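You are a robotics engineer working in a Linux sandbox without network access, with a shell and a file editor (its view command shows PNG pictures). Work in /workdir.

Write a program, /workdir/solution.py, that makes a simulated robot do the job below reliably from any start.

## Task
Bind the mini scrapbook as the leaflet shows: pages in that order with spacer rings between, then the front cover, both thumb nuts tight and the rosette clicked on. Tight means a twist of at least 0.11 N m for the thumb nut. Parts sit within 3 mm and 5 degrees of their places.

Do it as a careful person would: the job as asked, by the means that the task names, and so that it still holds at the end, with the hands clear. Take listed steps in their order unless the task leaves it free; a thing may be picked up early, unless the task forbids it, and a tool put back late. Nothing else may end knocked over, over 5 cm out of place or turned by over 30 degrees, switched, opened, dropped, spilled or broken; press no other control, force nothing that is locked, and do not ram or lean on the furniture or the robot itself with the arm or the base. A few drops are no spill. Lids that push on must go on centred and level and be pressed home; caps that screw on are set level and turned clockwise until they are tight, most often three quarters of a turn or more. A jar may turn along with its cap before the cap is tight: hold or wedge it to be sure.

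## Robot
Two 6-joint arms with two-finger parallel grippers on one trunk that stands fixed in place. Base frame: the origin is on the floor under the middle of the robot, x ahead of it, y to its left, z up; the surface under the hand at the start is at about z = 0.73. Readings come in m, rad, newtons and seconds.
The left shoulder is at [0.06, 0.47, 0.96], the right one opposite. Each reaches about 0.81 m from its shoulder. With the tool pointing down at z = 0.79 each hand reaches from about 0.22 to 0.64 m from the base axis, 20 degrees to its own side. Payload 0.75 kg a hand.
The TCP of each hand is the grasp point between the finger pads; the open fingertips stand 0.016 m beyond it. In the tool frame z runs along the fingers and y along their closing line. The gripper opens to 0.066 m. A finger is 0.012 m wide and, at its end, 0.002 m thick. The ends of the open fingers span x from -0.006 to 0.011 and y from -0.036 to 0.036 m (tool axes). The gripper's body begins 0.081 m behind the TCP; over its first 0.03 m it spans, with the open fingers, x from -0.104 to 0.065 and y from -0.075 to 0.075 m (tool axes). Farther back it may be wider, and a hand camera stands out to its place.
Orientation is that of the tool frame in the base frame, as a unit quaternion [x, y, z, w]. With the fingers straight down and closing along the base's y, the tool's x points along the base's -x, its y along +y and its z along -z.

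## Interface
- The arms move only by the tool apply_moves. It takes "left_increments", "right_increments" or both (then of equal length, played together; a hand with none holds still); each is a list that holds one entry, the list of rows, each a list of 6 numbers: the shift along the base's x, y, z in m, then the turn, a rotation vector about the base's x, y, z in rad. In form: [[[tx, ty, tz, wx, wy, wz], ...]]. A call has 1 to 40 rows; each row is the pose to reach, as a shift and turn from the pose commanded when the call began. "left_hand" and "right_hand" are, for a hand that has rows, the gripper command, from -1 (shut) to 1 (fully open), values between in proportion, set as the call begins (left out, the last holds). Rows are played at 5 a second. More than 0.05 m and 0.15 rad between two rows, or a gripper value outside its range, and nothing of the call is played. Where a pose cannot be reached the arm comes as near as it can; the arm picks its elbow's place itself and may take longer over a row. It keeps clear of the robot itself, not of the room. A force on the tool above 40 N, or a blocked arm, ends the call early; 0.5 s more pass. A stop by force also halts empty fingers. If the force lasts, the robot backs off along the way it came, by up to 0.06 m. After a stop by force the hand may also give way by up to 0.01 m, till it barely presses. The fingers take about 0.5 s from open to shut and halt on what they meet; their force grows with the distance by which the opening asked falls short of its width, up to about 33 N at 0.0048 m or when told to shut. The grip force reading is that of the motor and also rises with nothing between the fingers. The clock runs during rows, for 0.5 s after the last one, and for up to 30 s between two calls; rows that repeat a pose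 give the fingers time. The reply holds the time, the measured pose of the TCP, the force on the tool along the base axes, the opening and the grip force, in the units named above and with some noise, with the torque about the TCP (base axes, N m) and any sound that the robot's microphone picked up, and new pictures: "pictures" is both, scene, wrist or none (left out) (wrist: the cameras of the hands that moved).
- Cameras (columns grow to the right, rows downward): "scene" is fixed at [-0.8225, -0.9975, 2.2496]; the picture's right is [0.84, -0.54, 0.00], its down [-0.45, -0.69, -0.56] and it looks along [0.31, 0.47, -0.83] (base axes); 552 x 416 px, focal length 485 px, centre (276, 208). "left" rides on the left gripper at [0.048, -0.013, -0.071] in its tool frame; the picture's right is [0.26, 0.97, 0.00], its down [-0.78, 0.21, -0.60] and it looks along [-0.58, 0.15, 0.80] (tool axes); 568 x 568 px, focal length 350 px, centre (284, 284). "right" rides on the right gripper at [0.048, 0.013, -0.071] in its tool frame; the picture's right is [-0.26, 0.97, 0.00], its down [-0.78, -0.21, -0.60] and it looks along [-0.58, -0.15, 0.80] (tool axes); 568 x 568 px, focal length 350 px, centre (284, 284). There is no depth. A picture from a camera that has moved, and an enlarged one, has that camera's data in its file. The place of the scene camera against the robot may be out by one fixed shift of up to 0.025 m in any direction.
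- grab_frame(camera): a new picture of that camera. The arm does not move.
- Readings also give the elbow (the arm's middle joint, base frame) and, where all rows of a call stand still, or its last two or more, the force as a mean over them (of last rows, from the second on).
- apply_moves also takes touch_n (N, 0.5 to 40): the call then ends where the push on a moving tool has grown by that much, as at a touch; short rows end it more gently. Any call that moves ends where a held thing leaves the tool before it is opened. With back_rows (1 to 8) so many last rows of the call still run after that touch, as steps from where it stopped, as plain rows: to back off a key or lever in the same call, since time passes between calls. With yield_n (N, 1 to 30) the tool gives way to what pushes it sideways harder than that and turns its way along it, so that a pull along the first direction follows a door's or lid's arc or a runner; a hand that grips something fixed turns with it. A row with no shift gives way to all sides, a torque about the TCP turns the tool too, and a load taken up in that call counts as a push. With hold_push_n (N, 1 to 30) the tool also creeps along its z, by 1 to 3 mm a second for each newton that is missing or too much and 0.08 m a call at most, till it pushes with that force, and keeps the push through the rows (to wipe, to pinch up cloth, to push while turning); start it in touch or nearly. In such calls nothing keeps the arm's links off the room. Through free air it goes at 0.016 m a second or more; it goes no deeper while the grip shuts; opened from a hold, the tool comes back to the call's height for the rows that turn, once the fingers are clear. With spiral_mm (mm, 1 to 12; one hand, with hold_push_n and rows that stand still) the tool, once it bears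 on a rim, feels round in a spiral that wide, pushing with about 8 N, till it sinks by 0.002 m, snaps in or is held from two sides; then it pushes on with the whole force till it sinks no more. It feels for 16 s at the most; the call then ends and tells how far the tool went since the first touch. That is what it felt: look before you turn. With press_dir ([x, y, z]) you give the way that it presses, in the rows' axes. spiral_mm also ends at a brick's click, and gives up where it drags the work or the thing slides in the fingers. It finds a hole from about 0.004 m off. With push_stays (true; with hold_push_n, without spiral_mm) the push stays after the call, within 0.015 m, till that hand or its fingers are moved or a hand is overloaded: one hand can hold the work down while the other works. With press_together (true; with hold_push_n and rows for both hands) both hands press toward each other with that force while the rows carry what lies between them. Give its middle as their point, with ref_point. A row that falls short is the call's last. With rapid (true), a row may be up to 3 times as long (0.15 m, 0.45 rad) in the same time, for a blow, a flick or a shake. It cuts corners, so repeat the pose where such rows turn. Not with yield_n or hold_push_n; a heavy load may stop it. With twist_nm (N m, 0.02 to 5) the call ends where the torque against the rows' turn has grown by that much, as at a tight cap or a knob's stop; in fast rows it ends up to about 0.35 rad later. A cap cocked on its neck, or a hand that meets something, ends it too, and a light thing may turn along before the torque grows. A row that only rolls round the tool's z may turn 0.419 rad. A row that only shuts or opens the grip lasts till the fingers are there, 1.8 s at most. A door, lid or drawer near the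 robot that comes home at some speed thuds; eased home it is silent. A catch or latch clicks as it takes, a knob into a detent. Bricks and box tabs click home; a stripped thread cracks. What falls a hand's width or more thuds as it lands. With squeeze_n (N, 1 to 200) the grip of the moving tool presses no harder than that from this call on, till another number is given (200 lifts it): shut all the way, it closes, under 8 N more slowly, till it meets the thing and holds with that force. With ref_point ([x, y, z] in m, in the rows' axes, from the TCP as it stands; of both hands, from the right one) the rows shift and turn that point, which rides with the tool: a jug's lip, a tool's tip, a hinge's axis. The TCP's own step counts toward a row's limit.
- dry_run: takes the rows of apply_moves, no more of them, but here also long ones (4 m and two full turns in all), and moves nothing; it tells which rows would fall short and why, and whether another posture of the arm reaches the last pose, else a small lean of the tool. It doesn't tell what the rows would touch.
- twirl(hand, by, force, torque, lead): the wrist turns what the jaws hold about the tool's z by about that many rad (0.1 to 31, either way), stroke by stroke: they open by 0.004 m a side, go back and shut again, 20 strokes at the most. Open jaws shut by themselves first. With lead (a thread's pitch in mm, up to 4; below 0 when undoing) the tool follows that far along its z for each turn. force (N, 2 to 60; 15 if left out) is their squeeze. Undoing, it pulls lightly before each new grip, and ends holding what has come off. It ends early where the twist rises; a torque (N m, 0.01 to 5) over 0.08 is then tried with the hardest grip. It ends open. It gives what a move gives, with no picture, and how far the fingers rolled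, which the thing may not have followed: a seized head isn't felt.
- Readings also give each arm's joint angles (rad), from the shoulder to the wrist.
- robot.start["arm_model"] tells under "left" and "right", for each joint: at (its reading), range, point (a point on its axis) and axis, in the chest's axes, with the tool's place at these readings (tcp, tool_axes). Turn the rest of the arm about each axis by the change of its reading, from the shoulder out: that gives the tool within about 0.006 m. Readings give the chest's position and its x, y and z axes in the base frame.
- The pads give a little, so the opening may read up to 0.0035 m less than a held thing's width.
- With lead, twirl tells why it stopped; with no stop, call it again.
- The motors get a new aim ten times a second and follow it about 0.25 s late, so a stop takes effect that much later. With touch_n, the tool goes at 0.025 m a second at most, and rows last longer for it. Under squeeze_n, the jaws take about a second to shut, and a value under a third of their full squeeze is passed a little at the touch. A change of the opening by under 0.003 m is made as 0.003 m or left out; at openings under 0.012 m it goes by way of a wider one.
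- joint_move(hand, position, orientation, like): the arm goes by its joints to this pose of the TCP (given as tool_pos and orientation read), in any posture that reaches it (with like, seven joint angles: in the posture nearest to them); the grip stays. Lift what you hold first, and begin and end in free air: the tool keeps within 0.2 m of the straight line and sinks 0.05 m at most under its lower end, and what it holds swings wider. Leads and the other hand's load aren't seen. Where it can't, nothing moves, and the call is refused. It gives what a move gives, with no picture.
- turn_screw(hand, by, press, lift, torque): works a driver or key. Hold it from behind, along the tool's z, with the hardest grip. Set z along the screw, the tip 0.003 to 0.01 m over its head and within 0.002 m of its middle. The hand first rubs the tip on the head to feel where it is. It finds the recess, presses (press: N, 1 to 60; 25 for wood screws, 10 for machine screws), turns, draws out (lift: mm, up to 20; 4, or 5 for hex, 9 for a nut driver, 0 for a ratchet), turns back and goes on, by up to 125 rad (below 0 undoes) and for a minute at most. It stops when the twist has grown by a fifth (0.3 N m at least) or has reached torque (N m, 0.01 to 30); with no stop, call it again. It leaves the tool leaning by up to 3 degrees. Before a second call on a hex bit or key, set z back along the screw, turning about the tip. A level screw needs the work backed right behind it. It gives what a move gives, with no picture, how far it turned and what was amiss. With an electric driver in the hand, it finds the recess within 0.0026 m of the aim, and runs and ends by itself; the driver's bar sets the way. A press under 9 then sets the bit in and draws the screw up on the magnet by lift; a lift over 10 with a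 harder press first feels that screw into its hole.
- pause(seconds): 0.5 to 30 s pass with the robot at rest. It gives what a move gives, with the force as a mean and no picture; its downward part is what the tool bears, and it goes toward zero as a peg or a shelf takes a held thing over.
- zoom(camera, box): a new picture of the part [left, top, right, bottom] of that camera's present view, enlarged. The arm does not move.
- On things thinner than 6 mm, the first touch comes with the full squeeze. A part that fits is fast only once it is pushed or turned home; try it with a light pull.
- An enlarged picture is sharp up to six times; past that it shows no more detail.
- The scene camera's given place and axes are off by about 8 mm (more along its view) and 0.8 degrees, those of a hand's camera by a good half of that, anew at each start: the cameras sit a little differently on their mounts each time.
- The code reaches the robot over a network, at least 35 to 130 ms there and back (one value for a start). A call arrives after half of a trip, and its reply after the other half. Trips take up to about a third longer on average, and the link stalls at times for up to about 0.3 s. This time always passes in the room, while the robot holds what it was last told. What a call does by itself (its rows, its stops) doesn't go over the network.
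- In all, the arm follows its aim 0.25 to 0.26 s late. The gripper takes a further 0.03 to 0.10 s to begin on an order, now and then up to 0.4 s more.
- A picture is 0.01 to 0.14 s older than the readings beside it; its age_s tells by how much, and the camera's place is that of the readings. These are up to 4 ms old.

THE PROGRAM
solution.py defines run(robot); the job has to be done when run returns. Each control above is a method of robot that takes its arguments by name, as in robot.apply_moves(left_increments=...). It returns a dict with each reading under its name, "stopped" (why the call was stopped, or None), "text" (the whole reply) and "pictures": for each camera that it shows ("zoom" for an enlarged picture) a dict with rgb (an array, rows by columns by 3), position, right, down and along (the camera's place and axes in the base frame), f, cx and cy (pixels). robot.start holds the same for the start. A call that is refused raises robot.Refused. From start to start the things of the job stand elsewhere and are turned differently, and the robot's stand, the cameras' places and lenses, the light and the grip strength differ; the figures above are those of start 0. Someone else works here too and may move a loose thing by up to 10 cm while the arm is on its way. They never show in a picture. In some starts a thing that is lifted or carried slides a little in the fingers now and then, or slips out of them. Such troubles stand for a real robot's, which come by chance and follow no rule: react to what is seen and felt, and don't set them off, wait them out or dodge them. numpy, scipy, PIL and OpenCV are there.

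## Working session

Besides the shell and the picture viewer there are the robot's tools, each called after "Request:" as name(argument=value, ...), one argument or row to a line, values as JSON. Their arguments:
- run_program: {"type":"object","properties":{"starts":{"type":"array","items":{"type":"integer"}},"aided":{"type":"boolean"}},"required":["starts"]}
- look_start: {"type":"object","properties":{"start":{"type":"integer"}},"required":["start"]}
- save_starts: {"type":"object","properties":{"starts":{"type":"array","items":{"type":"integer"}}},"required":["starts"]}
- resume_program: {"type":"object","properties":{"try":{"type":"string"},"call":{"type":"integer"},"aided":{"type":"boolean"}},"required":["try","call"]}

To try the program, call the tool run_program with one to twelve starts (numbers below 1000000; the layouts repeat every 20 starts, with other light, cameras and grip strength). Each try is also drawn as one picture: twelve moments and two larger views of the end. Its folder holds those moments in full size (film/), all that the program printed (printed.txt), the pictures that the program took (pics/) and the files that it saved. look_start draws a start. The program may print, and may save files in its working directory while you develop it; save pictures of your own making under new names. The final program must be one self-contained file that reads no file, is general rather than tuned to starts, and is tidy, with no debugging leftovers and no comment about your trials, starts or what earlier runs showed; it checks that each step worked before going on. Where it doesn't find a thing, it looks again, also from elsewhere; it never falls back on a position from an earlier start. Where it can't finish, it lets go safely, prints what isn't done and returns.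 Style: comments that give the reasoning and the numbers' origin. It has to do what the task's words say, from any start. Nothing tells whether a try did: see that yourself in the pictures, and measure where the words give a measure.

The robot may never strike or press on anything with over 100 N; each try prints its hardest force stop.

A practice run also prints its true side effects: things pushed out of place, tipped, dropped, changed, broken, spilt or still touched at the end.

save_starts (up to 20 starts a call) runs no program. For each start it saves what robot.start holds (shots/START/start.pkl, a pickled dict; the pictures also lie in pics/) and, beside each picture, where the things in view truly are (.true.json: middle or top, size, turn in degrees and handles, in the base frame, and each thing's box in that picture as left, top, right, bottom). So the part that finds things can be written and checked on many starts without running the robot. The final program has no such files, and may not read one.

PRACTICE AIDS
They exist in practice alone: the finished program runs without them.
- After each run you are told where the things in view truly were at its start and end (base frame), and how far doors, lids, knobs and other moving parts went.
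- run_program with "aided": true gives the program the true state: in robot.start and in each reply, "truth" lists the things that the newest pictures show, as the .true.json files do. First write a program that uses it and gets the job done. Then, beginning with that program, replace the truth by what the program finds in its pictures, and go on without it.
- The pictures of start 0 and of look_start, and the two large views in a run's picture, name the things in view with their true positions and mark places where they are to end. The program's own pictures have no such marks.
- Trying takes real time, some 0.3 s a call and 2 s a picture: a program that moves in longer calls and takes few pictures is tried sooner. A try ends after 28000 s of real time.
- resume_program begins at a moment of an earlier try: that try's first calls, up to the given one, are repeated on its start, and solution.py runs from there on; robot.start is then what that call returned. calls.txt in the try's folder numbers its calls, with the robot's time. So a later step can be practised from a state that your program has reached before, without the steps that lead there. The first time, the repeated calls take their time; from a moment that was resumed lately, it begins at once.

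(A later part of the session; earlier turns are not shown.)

```bash
cd /workdir && cat src/a_geom.py src/d_arm.py
```

```text
from itertools import product

import cv2
import numpy as np
from scipy.ndimage import gaussian_filter1d
from scipy.spatial.transform import Rotation

# ---------------------------------------------------------------------------
# Rigid motions. Poses are 4 x 4 matrices; a twist is (shift, rotation vector).
# ---------------------------------------------------------------------------
MM = 0.001
EX, EY, EZ = np.eye(3)


def rot(vector):
    return cv2.Rodrigues(np.asarray(vector, float))[0]


def rotvec(matrix):
    return Rotation.from_matrix(matrix).as_rotvec()


def pose(shift=(0, 0, 0), turn=np.eye(3)):
    result = np.eye(4)
    result[:3, :3], result[:3, 3] = turn, shift
    return result


def inv(frame):
    return pose(-frame[:3, :3].T @ frame[:3, 3], frame[:3, :3].T)


def apply(frame, points):
    return points @ frame[:3, :3].T + frame[:3, 3]


def from_twist(twist):
    return pose(twist[:3], rot(twist[3:]))


def to_twist(frame):
    return np.r_[frame[:3, 3], rotvec(frame[:3, :3])]


def adjoint(frame):
    """Carries a twist out of the given frame into its parent."""
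    turn = frame[:3, :3]
    return np.block([[turn, np.cross(frame[:3, 3], turn.T).T], [np.zeros((3, 3)), turn]])


def flat_pose(x, y, z=0.0, yaw=0.0):
    return pose((x, y, z), rot(yaw * EZ))


def yaw_of(frame):
    return np.arctan2(frame[1, 0], frame[0, 0])


def tilt_of(frame):
    return np.arccos(np.clip(frame[2, 2], -1, 1))


def raised(frame, height):
    return pose(height * EZ) @ frame


def norm(vector):
    return float(np.linalg.norm(vector))


def level(frame):
    return flat_pose(*frame[:3, 3], yaw_of(frame))


def leaning(azimuth, lean):
    """Tool axes with a level closing line and the fingers leaning toward the azimuth."""
    return rot(azimuth * EZ) @ rot(-lean * EY) @ np.diag([-1.0, 1.0, -1.0])


# ---------------------------------------------------------------------------
# The arms
# ---------------------------------------------------------------------------
JOINTS = [0, 1, 3, 4, 5, 6]     # the third of the seven readings is a dummy
SHOULDER = 1
WRIST_TO_TCP = 0.2
OPENING = 0.066
TRAVEL = 0.105                  # TCP height at which fingers and load clear the posts by 25 mm
MAX_LEAN = np.radians(48)       # beyond this the hand's camera comes down to the table

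# The shoulder's friction grows with its load. These are the radians, per N m of load, by
# which it hangs under its command going down, and by which the command must rise to lift it.
SAG, STICTION = 0.002, 0.0042
# At this lag per N m, shoulder and elbow neither sink nor creep up.
NEUTRAL = 0.0015
# How far the other joints trail their commands while they turn.
TRAIL = np.array([0.003, 0.0, 0.002, 0.006, 0.004, 0.006])
# N m for each radian by which a joint's command leads it.
STIFFNESS = np.array([250, 250, 160, 60, 60, 60])

# The middle of the pads, 3 mm behind the fingertips.
PAD = np.array([3.8, 0, 12]) * MM
# The jaws square up a nut's 16 flats as they close, so strokes count in whole flats.
FLAT = 2 * np.pi / 16

# Where the hand cameras are meant to sit, in the tool's frame.
MOUNTS = {"left": pose((0.04803, -0.01275, -0.07095), rot(np.radians([-31.11, -23.95, 72.48]))),
          "right": pose((0.04803, 0.01275, -0.07095), rot(np.radians([-25.67, -33.34, 100.86])))}

# The outline of the right hand's open fingers as its camera sees it (the left is its
# mirror image): start and end in mm, and the way out of the finger.
FINGER_OUTLINE = [
    ((-1.1, 32.9, 13.0), (-9.8, 35.2, -14.1), -EX), ((-0.9, -32.0, 12.9), (-9.05, -33.6, -14.5), -EX),
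    ((0.6, 32.85, 14.55), (6.6, 32.95, 14.7), EZ), ((0.6, -32.0, 14.2), (6.6, -32.05, 14.3), EZ),
    ((10.0, 33.3, 13.0), (15.8, 43.1, -13.0), EX), ((9.6, -33.4, 13.0), (15.7, -42.2, -13.6), EX),
]

# A wedge round one finger, from the same outline: x, distance behind its pad, z.
FINGER = MM * np.array([(-1.3, 0, 15.5), (9.3, 0, 15.5), (-1.3, 2, 15.5), (9.3, 2, 15.5),
                        (-24, 0, -55), (24, 0, -55), (-24, 27, -55), (24, 27, -55)])


def hand_points(width):
    """Points on the outside of the fingers and on the face of the gripper's body."""
    fingers = [(FINGER[index] + share * (FINGER[index + 4] - FINGER[index]) + width / 2 * EY) * (1, side, 1)
               for index in range(4) for share in (0, 0.1, 0.2, 0.35, 0.5, 0.75, 1) for side in (-1, 1)]
    body = [(x, y, -0.081) for x in np.linspace(-0.104, 0.065, 10) for y in np.linspace(-0.075, 0.075, 9)]
    return np.array(fingers + body)


# How far the truth may lie from the readings (one deviation): the six joints' zeros, the
# give of four joints per N m of weight, the base's shift and tilt, the camera's mount.
ERROR_SPREAD = np.r_[0.1, [0.03] * 4, 0.06, [0.004] * 4, 0.03, 0.03, 0.004, 0.01, 0.01,
                     [0.005] * 3, [0.008] * 3]
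ZEROS, GIVE, BASE_SHIFT, BASE_TILT, MOUNT = (slice(a, b) for a, b in
                                             ((0, 6), (6, 10), (10, 13), (13, 15), (15, 21)))
# What a single look leaves unexplained: the readings' noise and the kit's own tolerances.
LOOK_NOISE = np.diag([0.2 * MM] * 3 + [0.0012] * 3)


class Kinematics:
    """One arm's chain of joints in the robot's base frame."""

    def __init__(self, start, side):
        model = start["arm_model"][side]
        chest = np.array([0.0, 0.0, round(start["chest position"][2], 2)])
        self.zero, self.limits = (np.array(model[key])[JOINTS] for key in ("at", "range"))
        self.points = np.array(model["point"])[JOINTS] + chest
        axes = np.array(model["axis"])[JOINTS]
        self.axes = axes / np.linalg.norm(axes, axis=1)[:, None]
        self.tool = pose(model["tcp"] + chest,
                         Rotation.from_matrix(np.transpose(model["tool_axes"])).as_matrix())

    def chain(self, angles):
        """The tool's pose, and each joint's axis and a point on it."""
        frame, axes, points = np.eye(4), [], []
        for axis, point, angle in zip(self.axes, self.points, angles - self.zero):
            axes.append(frame[:3, :3] @ axis)
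            points.append(apply(frame, point))
            turn = rot(axis * angle)
            frame = frame @ pose(point - turn @ point, turn)
        return frame @ self.tool, np.array(axes), np.array(points)

    def forward(self, angles):
        return self.chain(angles)[0]

    def inverse(self, goal, angles):
        angles = np.array(angles, float)
        for _ in range(60):
            tool, axes, points = self.chain(angles)
            miss = np.r_[goal[:3, 3] - tool[:3, 3], rotvec(goal[:3, :3] @ tool[:3, :3].T)]
            if np.abs(miss).max() < 1e-6:
                break
            jacobian = np.c_[np.cross(axes, tool[:3, 3] - points), axes].T
            step = np.linalg.solve(jacobian.T @ jacobian + 1e-6 * np.eye(6), jacobian.T @ miss)
            angles += step * min(1, 0.3 / np.abs(step).max())
            angles[2] = max(angles[2], 0.2)     # stay with the elbow up
        return angles

    def loads(self, angles):
        """Torques of the links' weight (about 0.9 kg each) on the four middle joints."""
        tool, axes, points = self.chain(angles)
        weights = [(1, (points[1] + points[2]) / 2), (2, (points[2] + points[4]) / 2),
                   (4, (2 * points[4] + tool[:3, 3]) / 3)]
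        return np.array([sum(np.cross(at - points[joint], -9 * EZ) @ axes[joint]
                             for link, at in weights if link >= joint) for joint in (1, 2, 3, 4)])


class Calibration:
    """Learns, from looks at the mat and the fingers, where the tool truly is."""

    def __init__(self, kinematics, side, base):
        self.kinematics, self.nominal_mount, self.nominal_base = kinematics, MOUNTS[side], base
        self.errors = np.zeros(len(ERROR_SPREAD))
        self.covariance = np.diag(ERROR_SPREAD ** 2)
        self.looks = []

    @property
    def mount(self):
        return self.nominal_mount @ from_twist(self.errors[MOUNT])

    @property
    def base(self):
        shoulder = pose(self.kinematics.points[SHOULDER])
        offset = from_twist(np.r_[self.errors[BASE_SHIFT], self.errors[BASE_TILT], 0])
        return self.nominal_base @ shoulder @ offset @ inv(shoulder)

    def offsets(self, loads):
        return self.errors[ZEROS] + np.r_[0, self.errors[GIVE] * loads, 0]

    def tool(self, angles):
        return self.base @ self.kinematics.forward(angles + self.offsets(self.kinematics.loads(angles)))

    def effects(self, angles, point):
        """The twist of a point of the tool for a turn of each joint, one in a row."""
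        tool, axes, points = self.kinematics.chain(angles + self.errors[ZEROS])
        turn = self.base[:3, :3].T
        return np.c_[np.cross(axes, apply(tool, point) - points) @ turn, axes @ turn]

    def angles(self, goal, near):
        """The joint readings at which the tool is truly at the goal."""
        true = self.kinematics.inverse(inv(self.base) @ goal, near + self.errors[ZEROS])
        return true - self.offsets(self.kinematics.loads(true - self.errors[ZEROS]))

    def camera(self, angles, loads):
        """The camera's pose, and its twist (own frame) for each of the errors."""
        tool, axes, points = self.kinematics.chain(angles + self.offsets(loads))
        camera = tool @ self.mount
        axes = np.vstack([axes, EX, EY])
        points = np.vstack([points, points[[SHOULDER, SHOULDER]]])
        turns = adjoint(inv(camera)) @ np.c_[np.cross(points, axes), axes].T
        shifts = adjoint(inv(camera))[:, :3]
        return self.base @ camera, np.c_[turns[:, :6], turns[:, 1:5] * loads, shifts,
                                         turns[:, 6:], np.eye(6)]

    def spread(self, angles):
        """The camera's pose and the twists (own frame) by which it may be off."""
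        camera, jacobian = self.camera(angles, self.kinematics.loads(angles))
        return camera, np.linalg.cholesky(jacobian @ self.covariance @ jacobian.T + LOOK_NOISE ** 2)

    def learn(self, angles, fit):
        """Adds a fit of the mat, or with no angles one of the fingers, and solves anew."""
        seen = inv(fit.pose)
        # Neighbouring edge samples share their faults, so they count a quarter each.
        information = adjoint(seen).T @ fit.information @ adjoint(seen) / 4
        covariance = np.linalg.inv(information + np.eye(6)) + LOOK_NOISE ** 2
        loads = None if angles is None else self.kinematics.loads(angles)
        self.looks.append((angles, loads, seen, np.linalg.inv(np.linalg.cholesky(covariance))))
        for _ in range(3):
            normal, pull = np.diag(ERROR_SPREAD ** -2.0), self.errors / ERROR_SPREAD ** 2
            for look in self.looks:
                miss, jacobian = self.residual(*look)
                # One look that disagrees with the others loses its say.
                weight = 1 if look is self.looks[-1] and len(self.looks) < 8 else 1 / (1 + miss @ miss / 40)
                normal, pull = normal + weight * jacobian.T @ jacobian, pull + weight * jacobian.T @ miss
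            self.covariance = np.linalg.inv(normal)
            self.errors = self.errors - self.covariance @ pull

    def residual(self, angles, loads, seen, whiten):
        if angles is None:
            camera, jacobian = self.mount, np.eye(len(self.errors))[MOUNT]
        else:
            camera, jacobian = self.camera(angles, loads)
        return whiten @ to_twist(inv(seen) @ camera), whiten @ jacobian


class Arm:
    def __init__(self, robot, side):
        self.robot, self.side = robot, side
        self.sign = 1 if side == "left" else -1
        self.kinematics = Kinematics(robot.start, side)
        self.calibration = Calibration(self.kinematics, side, pose(-MAT_HEIGHT * EZ))
        self.read(robot.start)
        self.goal = self.angles.copy()      # the readings that were last asked for
        self.command = self.angles.copy()   # what was sent to get them
        self.rising = False
        self.grey = None
        self.lens = self.view(robot.start["pictures"][side])
        self.parked = False
        self.load, self.held = None, None   # the thing in the hand, and its pose in the tool
        self.heard = ""

    def read(self, reply):
        self.reply = reply
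        tool = pose(reply[self.side + "_tool_pos"],
                    Rotation.from_quat(reply[self.side + "_orientation"]).as_matrix())
        # The tool's pose is read more finely than the joints, so the angles come from it.
        self.angles = self.kinematics.inverse(tool, np.array(reply[self.side + "_joint angles"])[JOINTS])
        self.width = reply[self.side + "_gripper_width"]
        self.force = np.array(reply[self.side + "_ft_force"])
        # Only the light roll joint bears the twist about the fingers, so it reads best.
        self.twist = -tool[:3, 2] @ reply[self.side + "_moment"]

    def take_over(self):
        """Rows count from the last command. That is unknown at first and after a stop,
        so one is given outright, which keeps the arm where it is."""
        self.goal, self.rising = self.angles, False
        self.command = self.neutral
        tool = self.kinematics.forward(self.command)
        try:
            self.read(self.robot.joint_move(
                hand=self.side, position=tool[:3, 3].tolist(),
                orientation=Rotation.from_matrix(tool[:3, :3]).as_quat().tolist(),
                like=np.insert(self.command, 2, 0).tolist()))
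        except self.robot.Refused:
            self.command = self.angles

    @property
    def neutral(self):
        """The command that leaves the arm where it is."""
        return self.angles - NEUTRAL * np.r_[0, self.kinematics.loads(self.angles)[:2], 0, 0, 0]

    @property
    def tool(self):
        return self.calibration.tool(self.angles)

    @property
    def lead(self):
        """How far the command lies under the tool."""
        return (self.tool - self.calibration.tool(self.command))[2, 3]

    @property
    def aim(self):
        return self.calibration.tool(self.goal)

    @property
    def camera(self):
        return self.tool @ self.calibration.mount

    @property
    def shoulder(self):
        return apply(self.calibration.base, self.kinematics.points[SHOULDER])

    @property
    def holding(self):
        """The pads give by up to 3.5 mm; a thing that has turned in them reads otherwise."""
        return self.load is not None and -self.load.give < self.width - self.load.width < 2 * MM

    @property
    def snapped(self):
        return "snap" in self.heard or "click" in self.heard

    def reaches(self, tool, slack=0.0):
        """The straight arm has 0.606 m to the wrist and wavers, so it is stretched that
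        far only where the hand already leans a lot."""
        reach = min(0.565 + 0.04 * (np.pi - tilt_of(tool)) + slack, 0.599)
        return norm(apply(tool, -WRIST_TO_TCP * EZ) - self.shoulder) <= reach

    def can_take(self, tool):
        """Whether the joints have that pose, with room to steer."""
        if not self.reaches(tool) or not self.reaches(raised(tool, TRAVEL - tool[2, 3])):
            return False
        angles = self.calibration.angles(tool, np.array([self.bearing(tool[:3, 3]), 0.5, 1.3, 0, 1.2, 0]))
        low, high = self.kinematics.limits.T
        return (np.abs(to_twist(inv(tool) @ self.calibration.tool(angles))).max() < 0.002
                and (angles > low + 0.04).all() and (angles < high - 0.04).all() and angles[4] > 0.25)

    def bearing(self, point):
        x, y, _ = point - self.shoulder
        return np.arctan2(y, x)

    def send(self, commands, width=None, **options):
        """Plays joint commands as rows, split where the interface's limits ask for it."""
        longest = 0.92 * np.array([0.05, 0.15]) * (3 if options.get("rapid") else 1)
        if width is not None:
            options[self.side + "_hand"] = float(np.clip(2 * width / OPENING - 1, -1, 1))
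        steps = [self.command]
        for command in commands:
            change = to_twist(inv(self.kinematics.forward(steps[-1])) @ self.kinematics.forward(command))
            count = 1 + int(max(norm(change[:3]) / longest[0], norm(change[3:]) / longest[1]))
            steps += list(np.linspace(steps[-1], command, count + 1)[1:])
        for first in range(1, len(steps), 40):
            chunk = steps[first:first + 40]
            origin = self.kinematics.forward(self.command)
            rows = [[*(tool[:3, 3] - origin[:3, 3]), *rotvec(tool[:3, :3] @ origin[:3, :3].T)]
                    for tool in map(self.kinematics.forward, chunk)]
            options[self.side + "_increments"] = [np.array(rows).tolist()]
            self.read(self.robot.apply_moves(**options))
            self.command, self.parked = chunk[-1], False
            self.heard += self.reply["text"]
            if self.reply["stopped"] or "out of reach" in self.reply["text"]:
                self.take_over()
                return False
        return True

    def follow(self, tools, **options):
        """Moves through true poses of the tool, allowing for the joints' lag."""
        commands = []
        for tool in tools:
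            goal = self.calibration.angles(tool, self.goal)
            if abs(goal[SHOULDER] - self.goal[SHOULDER]) > 0.002:
                self.rising = goal[SHOULDER] < self.goal[SHOULDER]
            self.goal = goal
            sag = (SAG + STICTION * self.rising) * self.kinematics.loads(goal)[0]
            commands.append(goal - sag * np.eye(6)[SHOULDER])
        return self.send(commands, **options)

    def path(self, *stops, step=0.03):
        """Poses from the last aim through the stops. The wrist goes in straight lines,
        which keeps it within reach, and the fingertips' height changes evenly."""
        tools, start = [], self.aim
        for stop in stops:
            turn = rotvec(stop[:3, :3] @ start[:3, :3].T)
            wrists = [apply(end, -WRIST_TO_TCP * EZ) for end in (start, stop)]
            count = 1 + int(max(norm(stop[:3, 3] - start[:3, 3]) / step, norm(turn) / 0.11))
            for share in np.arange(1, count + 1) / count:
                axes = rot(share * turn) @ start[:3, :3]
                at = wrists[0] + share * (wrists[1] - wrists[0]) + WRIST_TO_TCP * axes[:, 2]
                at[2] = start[2, 3] + share * (stop[2, 3] - start[2, 3])
                tools.append(pose(at, axes))
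            start = stop
        return tools

    def move(self, *stops, step=0.03, rest=1, **options):
        return self.follow(self.path(*stops, step=step) + [stops[-1]] * rest, **options)

    def steer(self, point, drop, shift=np.zeros(3), yaw=0.0, **options):
        """One step down. The wrist alone makes the sideways shift of a point of the tool,
        since the big joints stick for several millimetres; it tilts 0.3 degrees per mm."""
        calibration = self.calibration
        command = calibration.angles(raised(calibration.tool(self.command), -drop), self.command)
        effect = calibration.effects(self.angles, point)[3:, [0, 1, 5]]
        command[3:] += np.linalg.lstsq(effect.T, np.r_[shift[:2], yaw], rcond=0.02)[0]
        rows = 1 + int(abs(drop) / (4 * MM))
        done = self.send(np.linspace(self.command, command, rows + 1)[1:], **options)
        self.goal, self.rising = self.angles, False
        return done

    def miss(self, goal, point):
        """How far a point of the tool is from where the goal has it, and the turn about z."""
        tool = self.tool
        return apply(tool, point) - apply(goal, point), rotvec(tool[:3, :3] @ goal[:3, :3].T)[2]

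    def descend(self, goal, point, clearance, tolerance, play=0.05, stride=12 * MM):
        """Brings a point of the tool down through free air to `clearance` over its goal.

        The shoulder has 25 mm of play when it reverses, so the hand only goes down. It
        wavers by 0.7 mm on the way, and more after steering, so it steers by the mean of
        its misses. False if it ends over 1 mm beyond the tolerance.
        """
        mean, count = np.zeros(2), 0
        for _ in range(16):
            shift, yaw = self.miss(goal, point)
            trace('desc', shift, yaw, self)
            mean, count = (count * mean + shift[:2]) / (count + 1), min(count + 1, 2)
            left = shift[2] - clearance
            centred = norm(mean) < tolerance + 0.02 * max(left, 0) and abs(yaw) < play
            if left < (MM if centred else -1.5 * MM):
                break
            if centred:
                moved = self.steer(point, np.clip(0.7 * left, 1.2 * MM, stride))
            else:
                moved = self.steer(point, np.clip(0.35 * left, 0, stride / 2), -0.85 * mean, -0.7 * yaw)
                mean, count = 0.15 * mean, 0.4
            # A command that runs on ahead means that the hand has landed on something.
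            if not moved or self.lead > 12 * MM:
                return moved and left < 3 * MM and norm(mean) < tolerance + MM
        return norm(mean) < tolerance + MM and left < 3 * MM

    def sink(self, goal, point, preload, step):
        """Goes on straight down to the goal; False if something holds the tool up.

        The arm is a spring of about 0.6 N per mm, so the lead of the command, which stops
        growing at `preload`, sets the push.
        """
        lead = 0.0
        for _ in range(20):
            shift, yaw = self.miss(goal, point)
            trace('sink %.1f' % (lead * 1000), shift, yaw, self)
            drop = np.clip(0.75 * shift[2], 1.5 * MM, step)
            if shift[2] < 0.8 * MM or lead > preload or not self.steer(point, drop):
                break
            lead = max(0.9 * lead + drop - (shift[2] - self.miss(goal, point)[0][2]), 0)
        return shift[2] < 0.8 * MM

    def set_width(self, width, **options):
        """A row that stands still lasts until the fingers are there."""
        self.send([self.command] * 2, width, **options)
        self.goal = self.angles

    def press(self, point, force):
        """Bears straight down with a point of the tool, harder and harder, until it snaps.

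        A command that simply lay lower would also push outward, by two thirds as much, and
        tip the book. So each joint leads by just what its share of the push needs.
        """
        lead = -self.calibration.effects(self.angles, point)[:, 2] / STIFFNESS
        rest = self.neutral
        for push in np.arange(4, force + 1, 2.5):
            if self.snapped or not self.send([rest + push * lead] * 2):
                break
            trace3(push, point, self)
        self.send(np.linspace(self.command, self.neutral, 4))
        self.goal = self.angles

    def pivot(self, angles, centre, azimuth):
        """Puts the pads at `centre`, level and facing that way, by all joints but the
        shoulder; None if that cannot be done."""
        free, angles = np.arange(6) != SHOULDER, angles.copy()
        across = np.c_[EZ, rot(azimuth * EZ) @ EX]
        for _ in range(8):
            tool, effect = self.calibration.tool(angles), self.calibration.effects(angles, PAD)[free]
            miss = np.r_[apply(tool, PAD) - centre, tool[:3, 1] @ across]
            if norm(miss) < 0.1 * MM:
                return angles if self.reaches(tool, slack=1) else None
            effect = np.c_[effect[:, :3], np.cross(effect[:, 3:], tool[:3, 1]) @ across]
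            angles[free] -= np.linalg.solve(effect.T, miss).clip(-0.4, 0.4)
        return None

    def swing(self, stance, centre, drift, flats):
        """Joint readings that turn the jaws clockwise about `centre`, by up to so many flats,
        while the pads move by `drift` for each flat.

        The sticky shoulder stays as in the stance. A hand that has to lean then leans more
        toward the stroke's ends, and the pads pivot on the nut; 10 degrees are allowed.
        """
        middle = self.bearing(centre)
        stroke = [self.pivot(stance, centre, middle)]
        if stroke[0] is None:
            return []
        least = tilt_of(self.calibration.tool(stroke[0])) - np.radians(10)
        for count in range(1, flats + 1):
            # 2 % more makes up for the wrist's play.
            ends = [self.pivot(stroke[end], centre - way * count * drift / 2,
                               middle + way * count * 0.51 * FLAT) for end, way in ((0, 1), (-1, -1))]
            if any(end is None or tilt_of(self.calibration.tool(end)) < least for end in ends):
                break
            stroke = [ends[0], *stroke, ends[1]]
        return np.array(stroke)

    def sweep(self, stroke, width, **options):
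        """Works the jaws and then plays a stroke."""
        lag = self.neutral - self.angles
        commands = stroke + lag + TRAIL * np.sign(np.diff(stroke, axis=0, prepend=[self.angles]))
        self.heard = ""
        done = self.send([self.command] * 2 + list(commands), width, **options)
        self.goal = self.angles
        return done

    def picture(self, points=None):
        """The hand camera's view, enlarged round the given points if that gains anything."""
        if points is not None:
            pixels = self.lens.project(apply(inv(self.camera), points))
            low, high = pixels.min(0).clip(0), np.minimum(pixels.max(0), self.lens.size)
            # Enlarging shows no more detail past six times.
            side = int(max((high - low).max() + 40, self.lens.size[0] / 6))
            if side < 0.7 * self.lens.size[0]:
                left, top = ((low + high - side) / 2).clip(0, self.lens.size - side).astype(int).tolist()
                reply = self.robot.zoom(camera=self.side, box=[left, top, left + side, top + side])
                return self.view(reply["pictures"]["zoom"])
        return self.view(self.robot.grab_frame(camera=self.side)["pictures"][self.side])

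    def view(self, picture):
        if self.grey is None:
            self.grey = mat_colour(picture["rgb"])
        view = View(picture, self.grey)
        margin = 1.2 * MM + 1.5 * np.sqrt(np.diag(self.calibration.covariance)[MOUNT][:3].max())
        for side in (-1, 1):
            corners = np.array([(x + (margin if x > 0 else -margin),
                                 side * (self.width / 2 + y + (margin if y else -margin)),
                                 z + margin * (z > 0)) for x, y, z in FINGER])
            view.hide(apply(inv(self.calibration.mount), corners))
        return view

    def fit_fingers(self, views):
        """Fits the open fingers in the mean of several views, where all else blurs away."""
        view = View({"rgb": np.mean([view.rgb for view in views], 0), "f": views[0].focal,
                     "cx": views[0].centre[0] + 0.5, "cy": views[0].centre[1] + 0.5}, self.grey)
        mirror = np.array([1, -self.sign, 1]) * MM
        samples = np.concatenate([segment(start * mirror, end * mirror, out, -0.7 * BRIGHTNESS, MM)
                                  for start, end, out in FINGER_OUTLINE])
        mount = self.calibration.mount
        # The mount may be 10 mm off, which is 40 pixels.
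        return Fit(view, lambda eye: samples, inv(mount), adjoint(mount) * ERROR_SPREAD[MOUNT],
                   (60, 40, 20, 10, 5, 3))

    def fit_mat(self, view, things):
        camera, spread = self.calibration.spread(self.angles)
        # Three deviations of the view's middle, in pixels, set how far the search goes.
        distance = camera[2, 3] / max(-camera[2, 2], 0.5)
        doubt = 3 * view.focal * norm(spread[:2] / distance + spread[[4, 3]] * [[1], [-1]])
        reaches = [reach for reach in (20, 14, 10, 7, 5) if reach < 1.5 * doubt] + [4, 3]
        return Fit(view, lambda eye: visible_edges(things, eye), inv(camera),
                   adjoint(camera) @ spread * 2, reaches)
```

```bash
cd /workdir && cat src/b_vision.py
```

```text
# ---------------------------------------------------------------------------
# The kit. Everything is told in the mat's frame: origin at the middle of its top,
# y along its length, z up. Sizes were measured in pictures of the kit.
# ---------------------------------------------------------------------------
MAT_HEIGHT = 0.748
MAT_HALF = np.array([0.153, 0.389])
MAT_THICKNESS = 0.018
GRID = 0.025
JIG = np.array([0.045, -0.005, 0.0])
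SHEET_HALF_WIDTH, SHEET, RING = 0.029, 0.003, 0.006
HOLES = np.array([[-0.019, 0.056, 0.0], [0.019, 0.056, 0.0]])
POST_RADIUS, POST_TOP = 0.0025, 0.060
STUD, STUD_RADIUS, STUD_HEIGHT = np.array([0.0, -0.048, SHEET]), 0.0022, 0.004
SHEET_STANDS = [(x, y) for y in (-0.2, 0.19) for x in (-0.1, 0.0, 0.1)]
RING_STANDS = [(x, y) for y in (-0.32, 0.32) for x in (-0.1, -0.05, 0.0, 0.05, 0.1)]
SHEET_STAND_HEIGHT, RING_STAND_HEIGHT = 0.007, 0.006

# The leaflet's order, from the back cover up.
PAGE_ORDER = ("pink", "yellow", "green", "blue", "purple")
SHEET_COLOURS = PAGE_ORDER + ("teal",)

# Hues as (log R/G, log B/G) against the grey mat, which cancels light and colour cast.
HUES = {
    "wood": (0.19, -0.29), "yellow": (0.19, -0.80), "blue": (-0.29, 0.28),
    "teal": (-0.39, -0.06), "pink": (0.42, 0.04), "purple": (0.27, 0.37),
    "green": (-0.28, -0.41), "red": (0.69, -0.01),
}


def hue_filter(colour):
    """RGB weights that give 0 on anything grey, shadows included, and 1 on this colour."""
    rgb = np.exp([HUES[colour][0], 0.0, HUES[colour][1]])
    weights = (rgb - rgb.mean()) / rgb.max()
    return weights / (weights @ weights)


BRIGHTNESS = np.full(3, 0.5)
ANY_CHANGE = np.zeros(3)
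FILTERS = {colour: hue_filter(colour) for colour in HUES}

# One sample of an edge: its middle, its extent, the way out of the body, the RGB
# weights that fall across it, how far it is trusted, and whether it is a thin dark line.
EDGE = np.dtype([("at", float, 3), ("along", float, 3), ("out", float, 3),
                 ("filter", float, 3), ("trust", float), ("line", bool)])


def edge_samples(at, along, out, weights=ANY_CHANGE, trust=1.0, line=False):
    samples = np.zeros(len(at), EDGE)
    for field, value in zip(EDGE.names, (at, along, out, weights, trust, line)):
        samples[field] = value
    return samples


def segment(start, end, out, weights=ANY_CHANGE, step=0.005, **more):
    start, end = np.asarray(start, float), np.asarray(end, float)
    count = max(1, round(norm(end - start) / step))
    share = 0.04 + 0.92 * (np.arange(count) + 0.5) / count
    return edge_samples(start + np.outer(share, end - start), 0.9 * (end - start) / count,
                        out, weights, **more)


def circle(centre, radius, weights=ANY_CHANGE, count=24, **more):
    angle = (np.arange(count) + 0.5) * 2 * np.pi / count
    out = np.c_[np.cos(angle), np.sin(angle), np.zeros(count)]
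    return edge_samples(centre + radius * out, np.cross(EZ, out) * 2.5 * radius / count,
                        out, weights, **more)


def facing(samples, eye):
    return ((eye - samples["at"]) * samples["out"]).sum(1) > 0


def near_side(samples, eye):
    return samples[facing(samples, eye)]


def far_side(samples, eye):
    return samples[~facing(samples, eye)]


def rectangle(low, high, height, weights):
    (x0, y0), (x1, y1) = low[:2], high[:2]
    corners = np.array([[x0, y0, height], [x1, y0, height], [x1, y1, height], [x0, y1, height]])
    return np.concatenate([segment(corners[i], corners[(i + 1) % 4], out, weights)
                           for i, out in enumerate((-EY, EX, EY, -EX))])


def top_rim(samples, eye):
    """A rim that faces the camera only borders the body's own side, so it counts less."""
    samples["trust"][facing(samples, eye)] = 0.3
    return samples


def flanks(foot, radius, height, eye, step=0.002):
    """The two outlines of an upright cylinder."""
    toward = (eye - foot) * [1, 1, 0]
    distance = max(norm(toward), 1.01 * radius)
    toward, share = toward / distance, radius / distance
    outs = [share * toward + side * np.sqrt(1 - share ** 2) * np.cross(EZ, toward)
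            for side in (-1, 1)]
    return np.concatenate([segment(foot + radius * out, foot + radius * out + height * EZ,
                                   out, step=step) for out in outs])


def pin(top, radius, length, eye):
    """A post's or the stud's end, whose chamfer takes 1 mm off the radius."""
    return np.concatenate([flanks(top - length * EZ, radius, length - 1.5 * MM, eye, 1.2 * MM),
                           circle(top, radius - MM, count=12)])


def box(centre, half_x, half_y, bottom, top):
    x, y = centre[:2]
    return np.array([(x - half_x, y - half_y, bottom), (x + half_x, y + half_y, top)])


class Thing:
    """A body with its origin at the middle of its underside; no place means not known."""
    boxes = ()
    roughness = 0.8 * MM    # how far its outline strays from the model's
    shows_depth = True      # whether its edges tell its height and tilt

    def __init__(self, name, colour, place=None):
        self.name, self.colour, self.place = name, colour, place
        self.filter = FILTERS[colour]

    def corners(self, place):
        return apply(place, np.array([*product(*self.boxes[0].T)]))

    def distance(self, points):
        """From each of the points, which are given in the mat's frame."""
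        local = apply(inv(self.place), points)
        return np.min([np.linalg.norm(np.maximum(low - local, local - high).clip(0), axis=-1)
                       for low, high in self.boxes], axis=0)


class Mat(Thing):
    """The mat with its grid, the jig's four blocks and the stands."""

    def __init__(self):
        super().__init__("mat", "wood", np.eye(4))
        self.blocks = [box(JIG + way * np.array(at), *half, 0, 0.009) for way in (-1, 1) for at, half in
                       (((0.0345, 0, 0), (0.0045, 0.0106)), ((0, 0.073, 0), (0.0234, 0.0045)))]
        self.boxes = (self.blocks + [box(at, 0.004, 0.004, 0, RING_STAND_HEIGHT) for at in RING_STANDS]
                      + [box((x, y + bar), 0.02, 0.004, 0, SHEET_STAND_HEIGHT)
                         for x, y in SHEET_STANDS for bar in (-0.0275, 0.037)])
        faint = dict(step=0.0125, trust=0.7, line=True)
        self.grid = np.concatenate(
            [segment((x, -0.4, 0), (x, 0.4, 0), EX, **faint) for x in GRID * np.arange(-5, 6)]
            + [segment((-0.16, y, 0), (0.16, y, 0), EY, **faint) for y in GRID * np.arange(-15, 16)])

    def edges(self, eye):
        parts = [self.grid]
        for low, high in self.blocks:
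            parts += [far_side(rectangle(low, high, high[2], self.filter), eye),
                      near_side(rectangle(low, high, 0.0, self.filter), eye)]
        return np.concatenate(parts)


class BackCover(Thing):
    """Lies loose in the jig, with about 1 mm of play, and bears the two posts."""

    def __init__(self):
        super().__init__("back cover", "teal", pose(JIG))
        self.boxes = [box((0, 0), 0.0285, 0.0672, 0, SHEET)]
        self.boxes += [box(hole, 0.001, 0.001, 0, POST_TOP - MM) for hole in HOLES]

    def edges(self, eye):
        return np.concatenate([pin(hole + POST_TOP * EZ, POST_RADIUS, 0.018, eye) for hole in HOLES])


class Part(Thing):
    """A thing to be put on the book: its `key` point goes over a pin's tip, `lead_in` above
    its seat, and once it has sunk by `entry` it is surely on the pin."""
    carrier, slot, lead_in = None, None, None
    entry = 5 * MM
    shut = 0.0      # the opening to ask for when taking it
    give = 4.5 * MM     # by how much the opening may then read under its width
    catches = False     # whether it takes hold of its pin

    def assign(self, carrier, slot, tip):
        self.carrier, self.slot, self.lead_in = carrier, pose(slot), tip - slot[2]
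        return self

    @property
    def seat(self):
        return self.carrier.place @ self.slot

    def grip(self, sign, lean):
        """The tool's pose in the part's frame; the fingertips end `depth` under the pads'
        point, or on the mat. The tips are 10 mm wide and lie 3.5 mm off the tool's axis."""
        point, azimuth = self.hold(sign)
        depth = self.depth if self.place is None else min(self.depth, self.place[2, 3] + point[2] + 0.5 * MM)
        pad = np.array([3.5 * MM, 0, 16 * MM - (depth - 6.5 * MM * np.sin(lean)) / np.cos(lean)])
        return pose(point, leaning(azimuth, lean)) @ pose(-pad)


class Sheet(Part):
    """A page or the front cover: 3 mm board with two holes; a page bears a photo 6 mm high."""
    turns = np.radians(np.arange(0, 360, 6))
    width, opening, squeeze = 2 * SHEET_HALF_WIDTH, 0.066, 20
    key, depth = HOLES.mean(0), 5 * MM

    def __init__(self, colour):
        self.is_cover = colour == "teal"
        super().__init__("front cover" if self.is_cover else colour + " page", colour)
        self.boxes = [box((0, 0), SHEET_HALF_WIDTH, 0.0675, 0, SHEET)]
        if not self.is_cover:
            self.boxes = [box((0, 0.005), SHEET_HALF_WIDTH, 0.0625, 0, SHEET),
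                          box((0, -0.0255), 0.02, 0.026, SHEET, SHEET + RING)]

    def hold(self, sign):
        """Edge to edge near the holes, and for the right hand just clear of the jig's blocks."""
        return np.array([0, 0.05 if sign > 0 else 0.034, SHEET / 2]), -sign * np.pi / 2

    def edges(self, eye):
        parts = [top_rim(rectangle(*self.boxes[0], SHEET, self.filter), eye)]
        parts += [circle(hole + SHEET * EZ, 0.0032, count=12) for hole in HOLES]
        if self.is_cover:
            parts.append(pin(STUD + STUD_HEIGHT * EZ, STUD_RADIUS, STUD_HEIGHT, eye))
        return np.concatenate(parts)

    def footprint(self, points):
        """Weights for its colour in a plan view: plain round the holes, none around it."""
        low, high = self.boxes[0][:, :2]
        outside = np.maximum(low - points, points - high).max(-1)
        picture = (np.abs(points[..., 0]) < 0.02) & (np.abs(points[..., 1] + 0.025 * (not self.is_cover)) < 0.03)
        inner = ((outside < 0) & ~picture) * (1.0 + (points[..., 1] > 0.045))
        outer = (outside > 0) & (outside < 0.012)
        return inner / inner.sum() - outer / outer.sum()


class Disc(Part):
    """A short upright cylinder with a hole, whose side runs from `foot` to `top`."""
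    turns = (0.0,)
    key = np.zeros(3)

    def __init__(self, name, colour, place=None):
        super().__init__(name, colour, place)
        self.width = 2 * self.radius
        self.opening = self.width + 0.02
        self.boxes = [box((0, 0), 0.7 * self.radius, 0.7 * self.radius, self.foot, self.top - 0.2 * MM)]

    def hold(self, sign):
        return (self.foot + self.top) / 2 * EZ, 0.0

    def edges(self, eye):
        return np.concatenate([
            circle(self.top * EZ, self.radius), circle(self.top * EZ, self.bore, count=12),
            flanks(self.foot * EZ, self.radius, self.top - self.foot, eye),
            near_side(circle(self.foot * EZ, self.radius, trust=0.3), eye)])

    def footprint(self, points):
        away = np.linalg.norm(points, axis=-1) - self.radius
        inner, outer = away < -MM, (away > 4 * MM) & (away < 9 * MM)
        return inner / inner.sum() - 0.7 * outer / outer.sum()


class Ring(Disc):
    radius, foot, top, bore = 0.0075, 0.0, RING, 0.003
    depth, squeeze = 5 * MM, 30

    def __init__(self, place):
        super().__init__("spacer ring", "wood", place)


class Nut(Disc):
    """A 16-sided brass nut on a collar 3 mm high."""
    radius, foot, top, bore = 0.0089, 0.003, 0.011, 0.0027
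    pitch, travel = 0.0008, 0.0048
    depth, squeeze, entry, catches = 5 * MM, 30, 3.5 * MM, True

    def __init__(self):
        super().__init__("thumb nut", "yellow")
        self.droop = -3 * MM * EZ   # how far from their aim the pads come to turn it

    @property
    def waist(self):
        """Where the pads turn it; their lowest corner then clears the cover by 3 mm."""
        return apply(self.seat, 8.5 * MM * EZ)


class Rosette(Disc):
    """A soft rose on a brass socket; its ragged outline averages to a circle 12 mm up."""
    radius, foot, top = 0.0145, 0.006, 0.014
    depth, squeeze, entry, catches = 7 * MM, 60, 3 * MM, True
    shut, give = 0.022, 0.011   # a shut grip would squash it out of shape
    roughness, shows_depth = 6 * MM, False

    def __init__(self):
        super().__init__("rosette", "red")
        self.width, self.opening = 0.0265, 0.042

    def edges(self, eye):
        return circle(0.012 * EZ, self.radius, self.filter, 48)


class Stud(Thing):
    """The brass stud on the front cover that takes the rosette."""

    def __init__(self):
        super().__init__("stud", "yellow")
        self.boxes = [box((0, 0), MM, MM, 0, STUD_HEIGHT - MM)]

    def edges(self, eye):
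        return np.concatenate([far_side(circle(2.8 * MM * EZ, STUD_RADIUS, self.filter), eye),
                               near_side(circle(0 * EZ, STUD_RADIUS, self.filter), eye),
                               flanks(0 * EZ, STUD_RADIUS, 2.5 * MM, eye, 1.2 * MM)])


def visible_edges(things, eye, others=()):
    """The things' edge samples in the mat's frame, less those that any body hides."""
    parts = []
    for thing in things:
        samples = thing.edges(apply(inv(thing.place), eye))
        samples["at"] = apply(thing.place, samples["at"])
        for field in ("along", "out"):
            samples[field] = samples[field] @ thing.place[:3, :3].T
        parts.append(samples)
    samples = np.concatenate(parts)
    # Grid lines are so faint that they need 4 mm of clear mat around them.
    margin = np.where(samples["line"], 0.004, -0.0002)[:, None]
    seen = np.ones(len(samples), bool)
    for thing in (*things, *others):
        local = inv(thing.place)
        start = apply(local, samples["at"])
        ray = apply(local, eye) - start + 1e-9
        for low, high in thing.boxes:
            one, two = (low - margin - start) / ray, (high + margin - start) / ray
            enter, leave = np.minimum(one, two).max(1), np.maximum(one, two).min(1)
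            seen &= ~((enter < leave) & (leave > 1e-3) & (enter < 1))
    return samples[seen]


# ---------------------------------------------------------------------------
# Pictures
# ---------------------------------------------------------------------------
def sample(image, pixels):
    """Bilinear values at pixels of any shape (OpenCV wants a map under 32768 wide)."""
    flat = pixels.reshape(-1, 2).astype(np.float32)
    padded = np.vstack([flat, np.zeros((1000 - len(flat) % 1000, 2), np.float32)])
    values = cv2.remap(image, padded.reshape(-1, 1000, 2), None, cv2.INTER_LINEAR)
    depth = image.shape[2:]
    return values.reshape(-1, *depth)[:len(flat)].reshape(*pixels.shape[:-1], *depth)


def mat_colour(rgb):
    """The commonest bluish grey of a picture that is mostly mat."""
    pixels = rgb[::2, ::2].reshape(-1, 3).astype(float)
    pixels = pixels[pixels.sum(1) > 170]
    hue = np.log((pixels[:, [0, 2]] + 1) / (pixels[:, [1]] + 1))
    counts, reds, blues = np.histogram2d(*hue.T, bins=25, range=[[-0.17, 0.08], [0.02, 0.27]])
    i, j = np.unravel_index(cv2.GaussianBlur(counts, (0, 0), 1).argmax(), counts.shape)
    near = np.abs(hue - [reds[i], blues[j]]).max(1) < 0.03
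    return np.median(pixels[near] if near.any() else pixels, 0)


class View:
    """A picture, with its colours told against the mat's."""

    def __init__(self, picture, grey):
        self.rgb = picture["rgb"]
        self.focal = picture["f"]
        self.centre = np.array([picture["cx"], picture["cy"]]) - 0.5
        self.size = np.array(self.rgb.shape[1::-1])
        self.image = (self.rgb / grey).astype(np.float32)
        self.fingers = np.zeros(self.rgb.shape[:2], np.float32)

    def hide(self, corners):
        """Marks the outline of a convex body, given in the camera's frame, as finger."""
        hull = cv2.convexHull(self.project(corners).clip(-30000, 30000).astype(np.int32))
        cv2.fillConvexPoly(self.fingers, hull, 1.0)

    def project(self, points):
        """Pixels of points in the camera's frame; those behind it land far outside."""
        return points[..., :2] / np.maximum(points[..., 2:], 1e-4) * self.focal + self.centre

    def inside(self, pixels, border=0):
        return ((pixels > border) & (pixels < self.size - 1 - border)).all(-1)

    def mask(self, colour):
        logs = np.log(cv2.GaussianBlur(self.image, (0, 0), 1) + 0.01)
        hue, wanted = logs[..., [0, 2]] - logs[..., [1]], np.array(HUES[colour])
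        strength = hue @ wanted / (wanted @ wanted)
        off = np.linalg.norm(hue - strength[..., None] * wanted, axis=-1)
        return ((strength > 0.45) & (strength < 1.6) & (off < 0.09)
                & (logs.max(2) > -1.0)).astype(np.float32)

    def plan(self, image, camera, points):
        """The image's values at points of the mat's frame."""
        return sample(image, self.project(apply(inv(camera), points)).clip(-9, 9999))

    def match(self, samples, to_camera, reach):
        """Searches across each edge sample, `reach` pixels either way, for its step.

        Gives the places found, the normals in the picture and the strengths (0: none).
        """
        def pixels(offset):
            return self.project(apply(to_camera, samples["at"] + offset))

        middle = pixels(0)
        along = pixels(samples["along"] / 2) - pixels(-samples["along"] / 2)
        normal = along[:, ::-1] * [1, -1] / (np.linalg.norm(along, axis=1)[:, None] + 1e-9)
        normal *= np.sign(((pixels(samples["out"] * 1e-4) - middle) * normal).sum(1))[:, None]
        across = np.arange(-reach - 4, reach + 4.01, 0.5)
        lengthwise = np.linspace(-0.45, 0.45, 7)
        profile = sample(self.image, middle[:, None, None]
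                         + across[:, None, None] * normal[:, None, None]
                         + lengthwise[:, None] * along[:, None, None]).mean(2)
        # Both responses are scaled to about 1 on a clean edge or line.
        response = -6 * gaussian_filter1d((profile * samples["filter"][:, None]).sum(2), 1.6, order=1)
        light = profile.mean(2).clip(0.05)
        valley = 240 * gaussian_filter1d(light, 2.4, order=2) / light.mean(1, keepdims=True).clip(0.2)
        coloured = np.abs(profile / light[..., None] - 1).max((1, 2)) > 0.1
        valley[coloured | (np.abs(valley).max(1) > 2.5)] = 0
        # Where the ground may have any colour, any change counts; logarithms even out the shade.
        change = gaussian_filter1d(np.log(profile + 0.12), 1.8, axis=1, order=1)
        change = 9 * np.linalg.norm(change - 0.5 * change.mean(2, keepdims=True), axis=2)
        response = np.where(samples["filter"].any(1)[:, None], response, change)
        response = np.where(samples["line"][:, None], valley, response)
        before, here, after = response[:, 7:-9], response[:, 8:-8], response[:, 9:-7]
        score = np.minimum(here, 1) * np.exp(-0.85 * (across[8:-8] / reach) ** 2)
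        score[(here <= before) | (here < after) | (here < 0.12)] = 0
        best = np.arange(len(samples)), score.argmax(1)
        bend = np.minimum(before[best] - 2 * here[best] + after[best], -1e-9)
        offset = across[8:-8][best[1]] + (0.25 * (before[best] - after[best]) / bend).clip(-0.5, 0.5)
        return middle + offset[:, None] * normal, normal, np.where(score[best] > 0, here[best], 0)


class Fit:
    """Fits a body's pose in the camera's frame to the edges in a view.

    `edges(eye)` gives the body's edge samples in its own frame. The columns of `spread`
    are the twists, in that frame, by which the guess may be off (one deviation each).
    `support` is the share of the edges in view that were found where the fit puts them.
    """

    def __init__(self, view, edges, guess, spread, reaches, start=(0, 0)):
        amount = np.r_[start, np.zeros(4)]
        self.pose, self.support, self.count = guess @ from_twist(spread @ amount), 0.0, 0
        self.information = np.zeros((6, 6))
        for reach in reaches:
            samples = edges(inv(self.pose)[:3, 3])
            pixels = view.project(apply(self.pose, samples["at"]))
            usable = view.inside(pixels, 6) & (sample(view.fingers, pixels.clip(-9, 9999)) < 0.01)
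            if reach > 6:
                usable &= ~samples["line"]
            samples = samples[usable]
            if len(samples) < 6:
                return
            found, normal, strength = view.match(samples, self.pose, reach)
            weight = samples["trust"] * np.minimum(strength / 0.6, 1) / 0.5 ** 2
            for scale in (0.4, 0.3, 0.2, 0.15, 0.15):
                points = apply(self.pose, samples["at"])
                miss = ((view.project(points) - found) * normal).sum(1)
                slope = np.c_[normal, -(normal * points[:, :2]).sum(1) / points[:, 2]]
                slope = (slope * view.focal / points[:, 2:]) @ self.pose[:3, :3]
                jacobian = np.c_[slope, np.cross(samples["at"], slope)]
                weighted = jacobian.T * weight / (1 + (miss / (scale * reach)) ** 2)
                self.information = weighted @ jacobian
                amount -= np.linalg.solve(
                    spread.T @ self.information @ spread + np.eye(len(amount)),
                    spread.T @ weighted @ miss + amount)
                self.pose = guess @ from_twist(spread @ amount)
            good = (strength > 0) & (np.abs(miss) < 0.35 * reach)
            firm = samples["trust"] * ~samples["line"]
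            self.support, self.count = firm @ good / max(firm.sum(), 1), int(good.sum())
```

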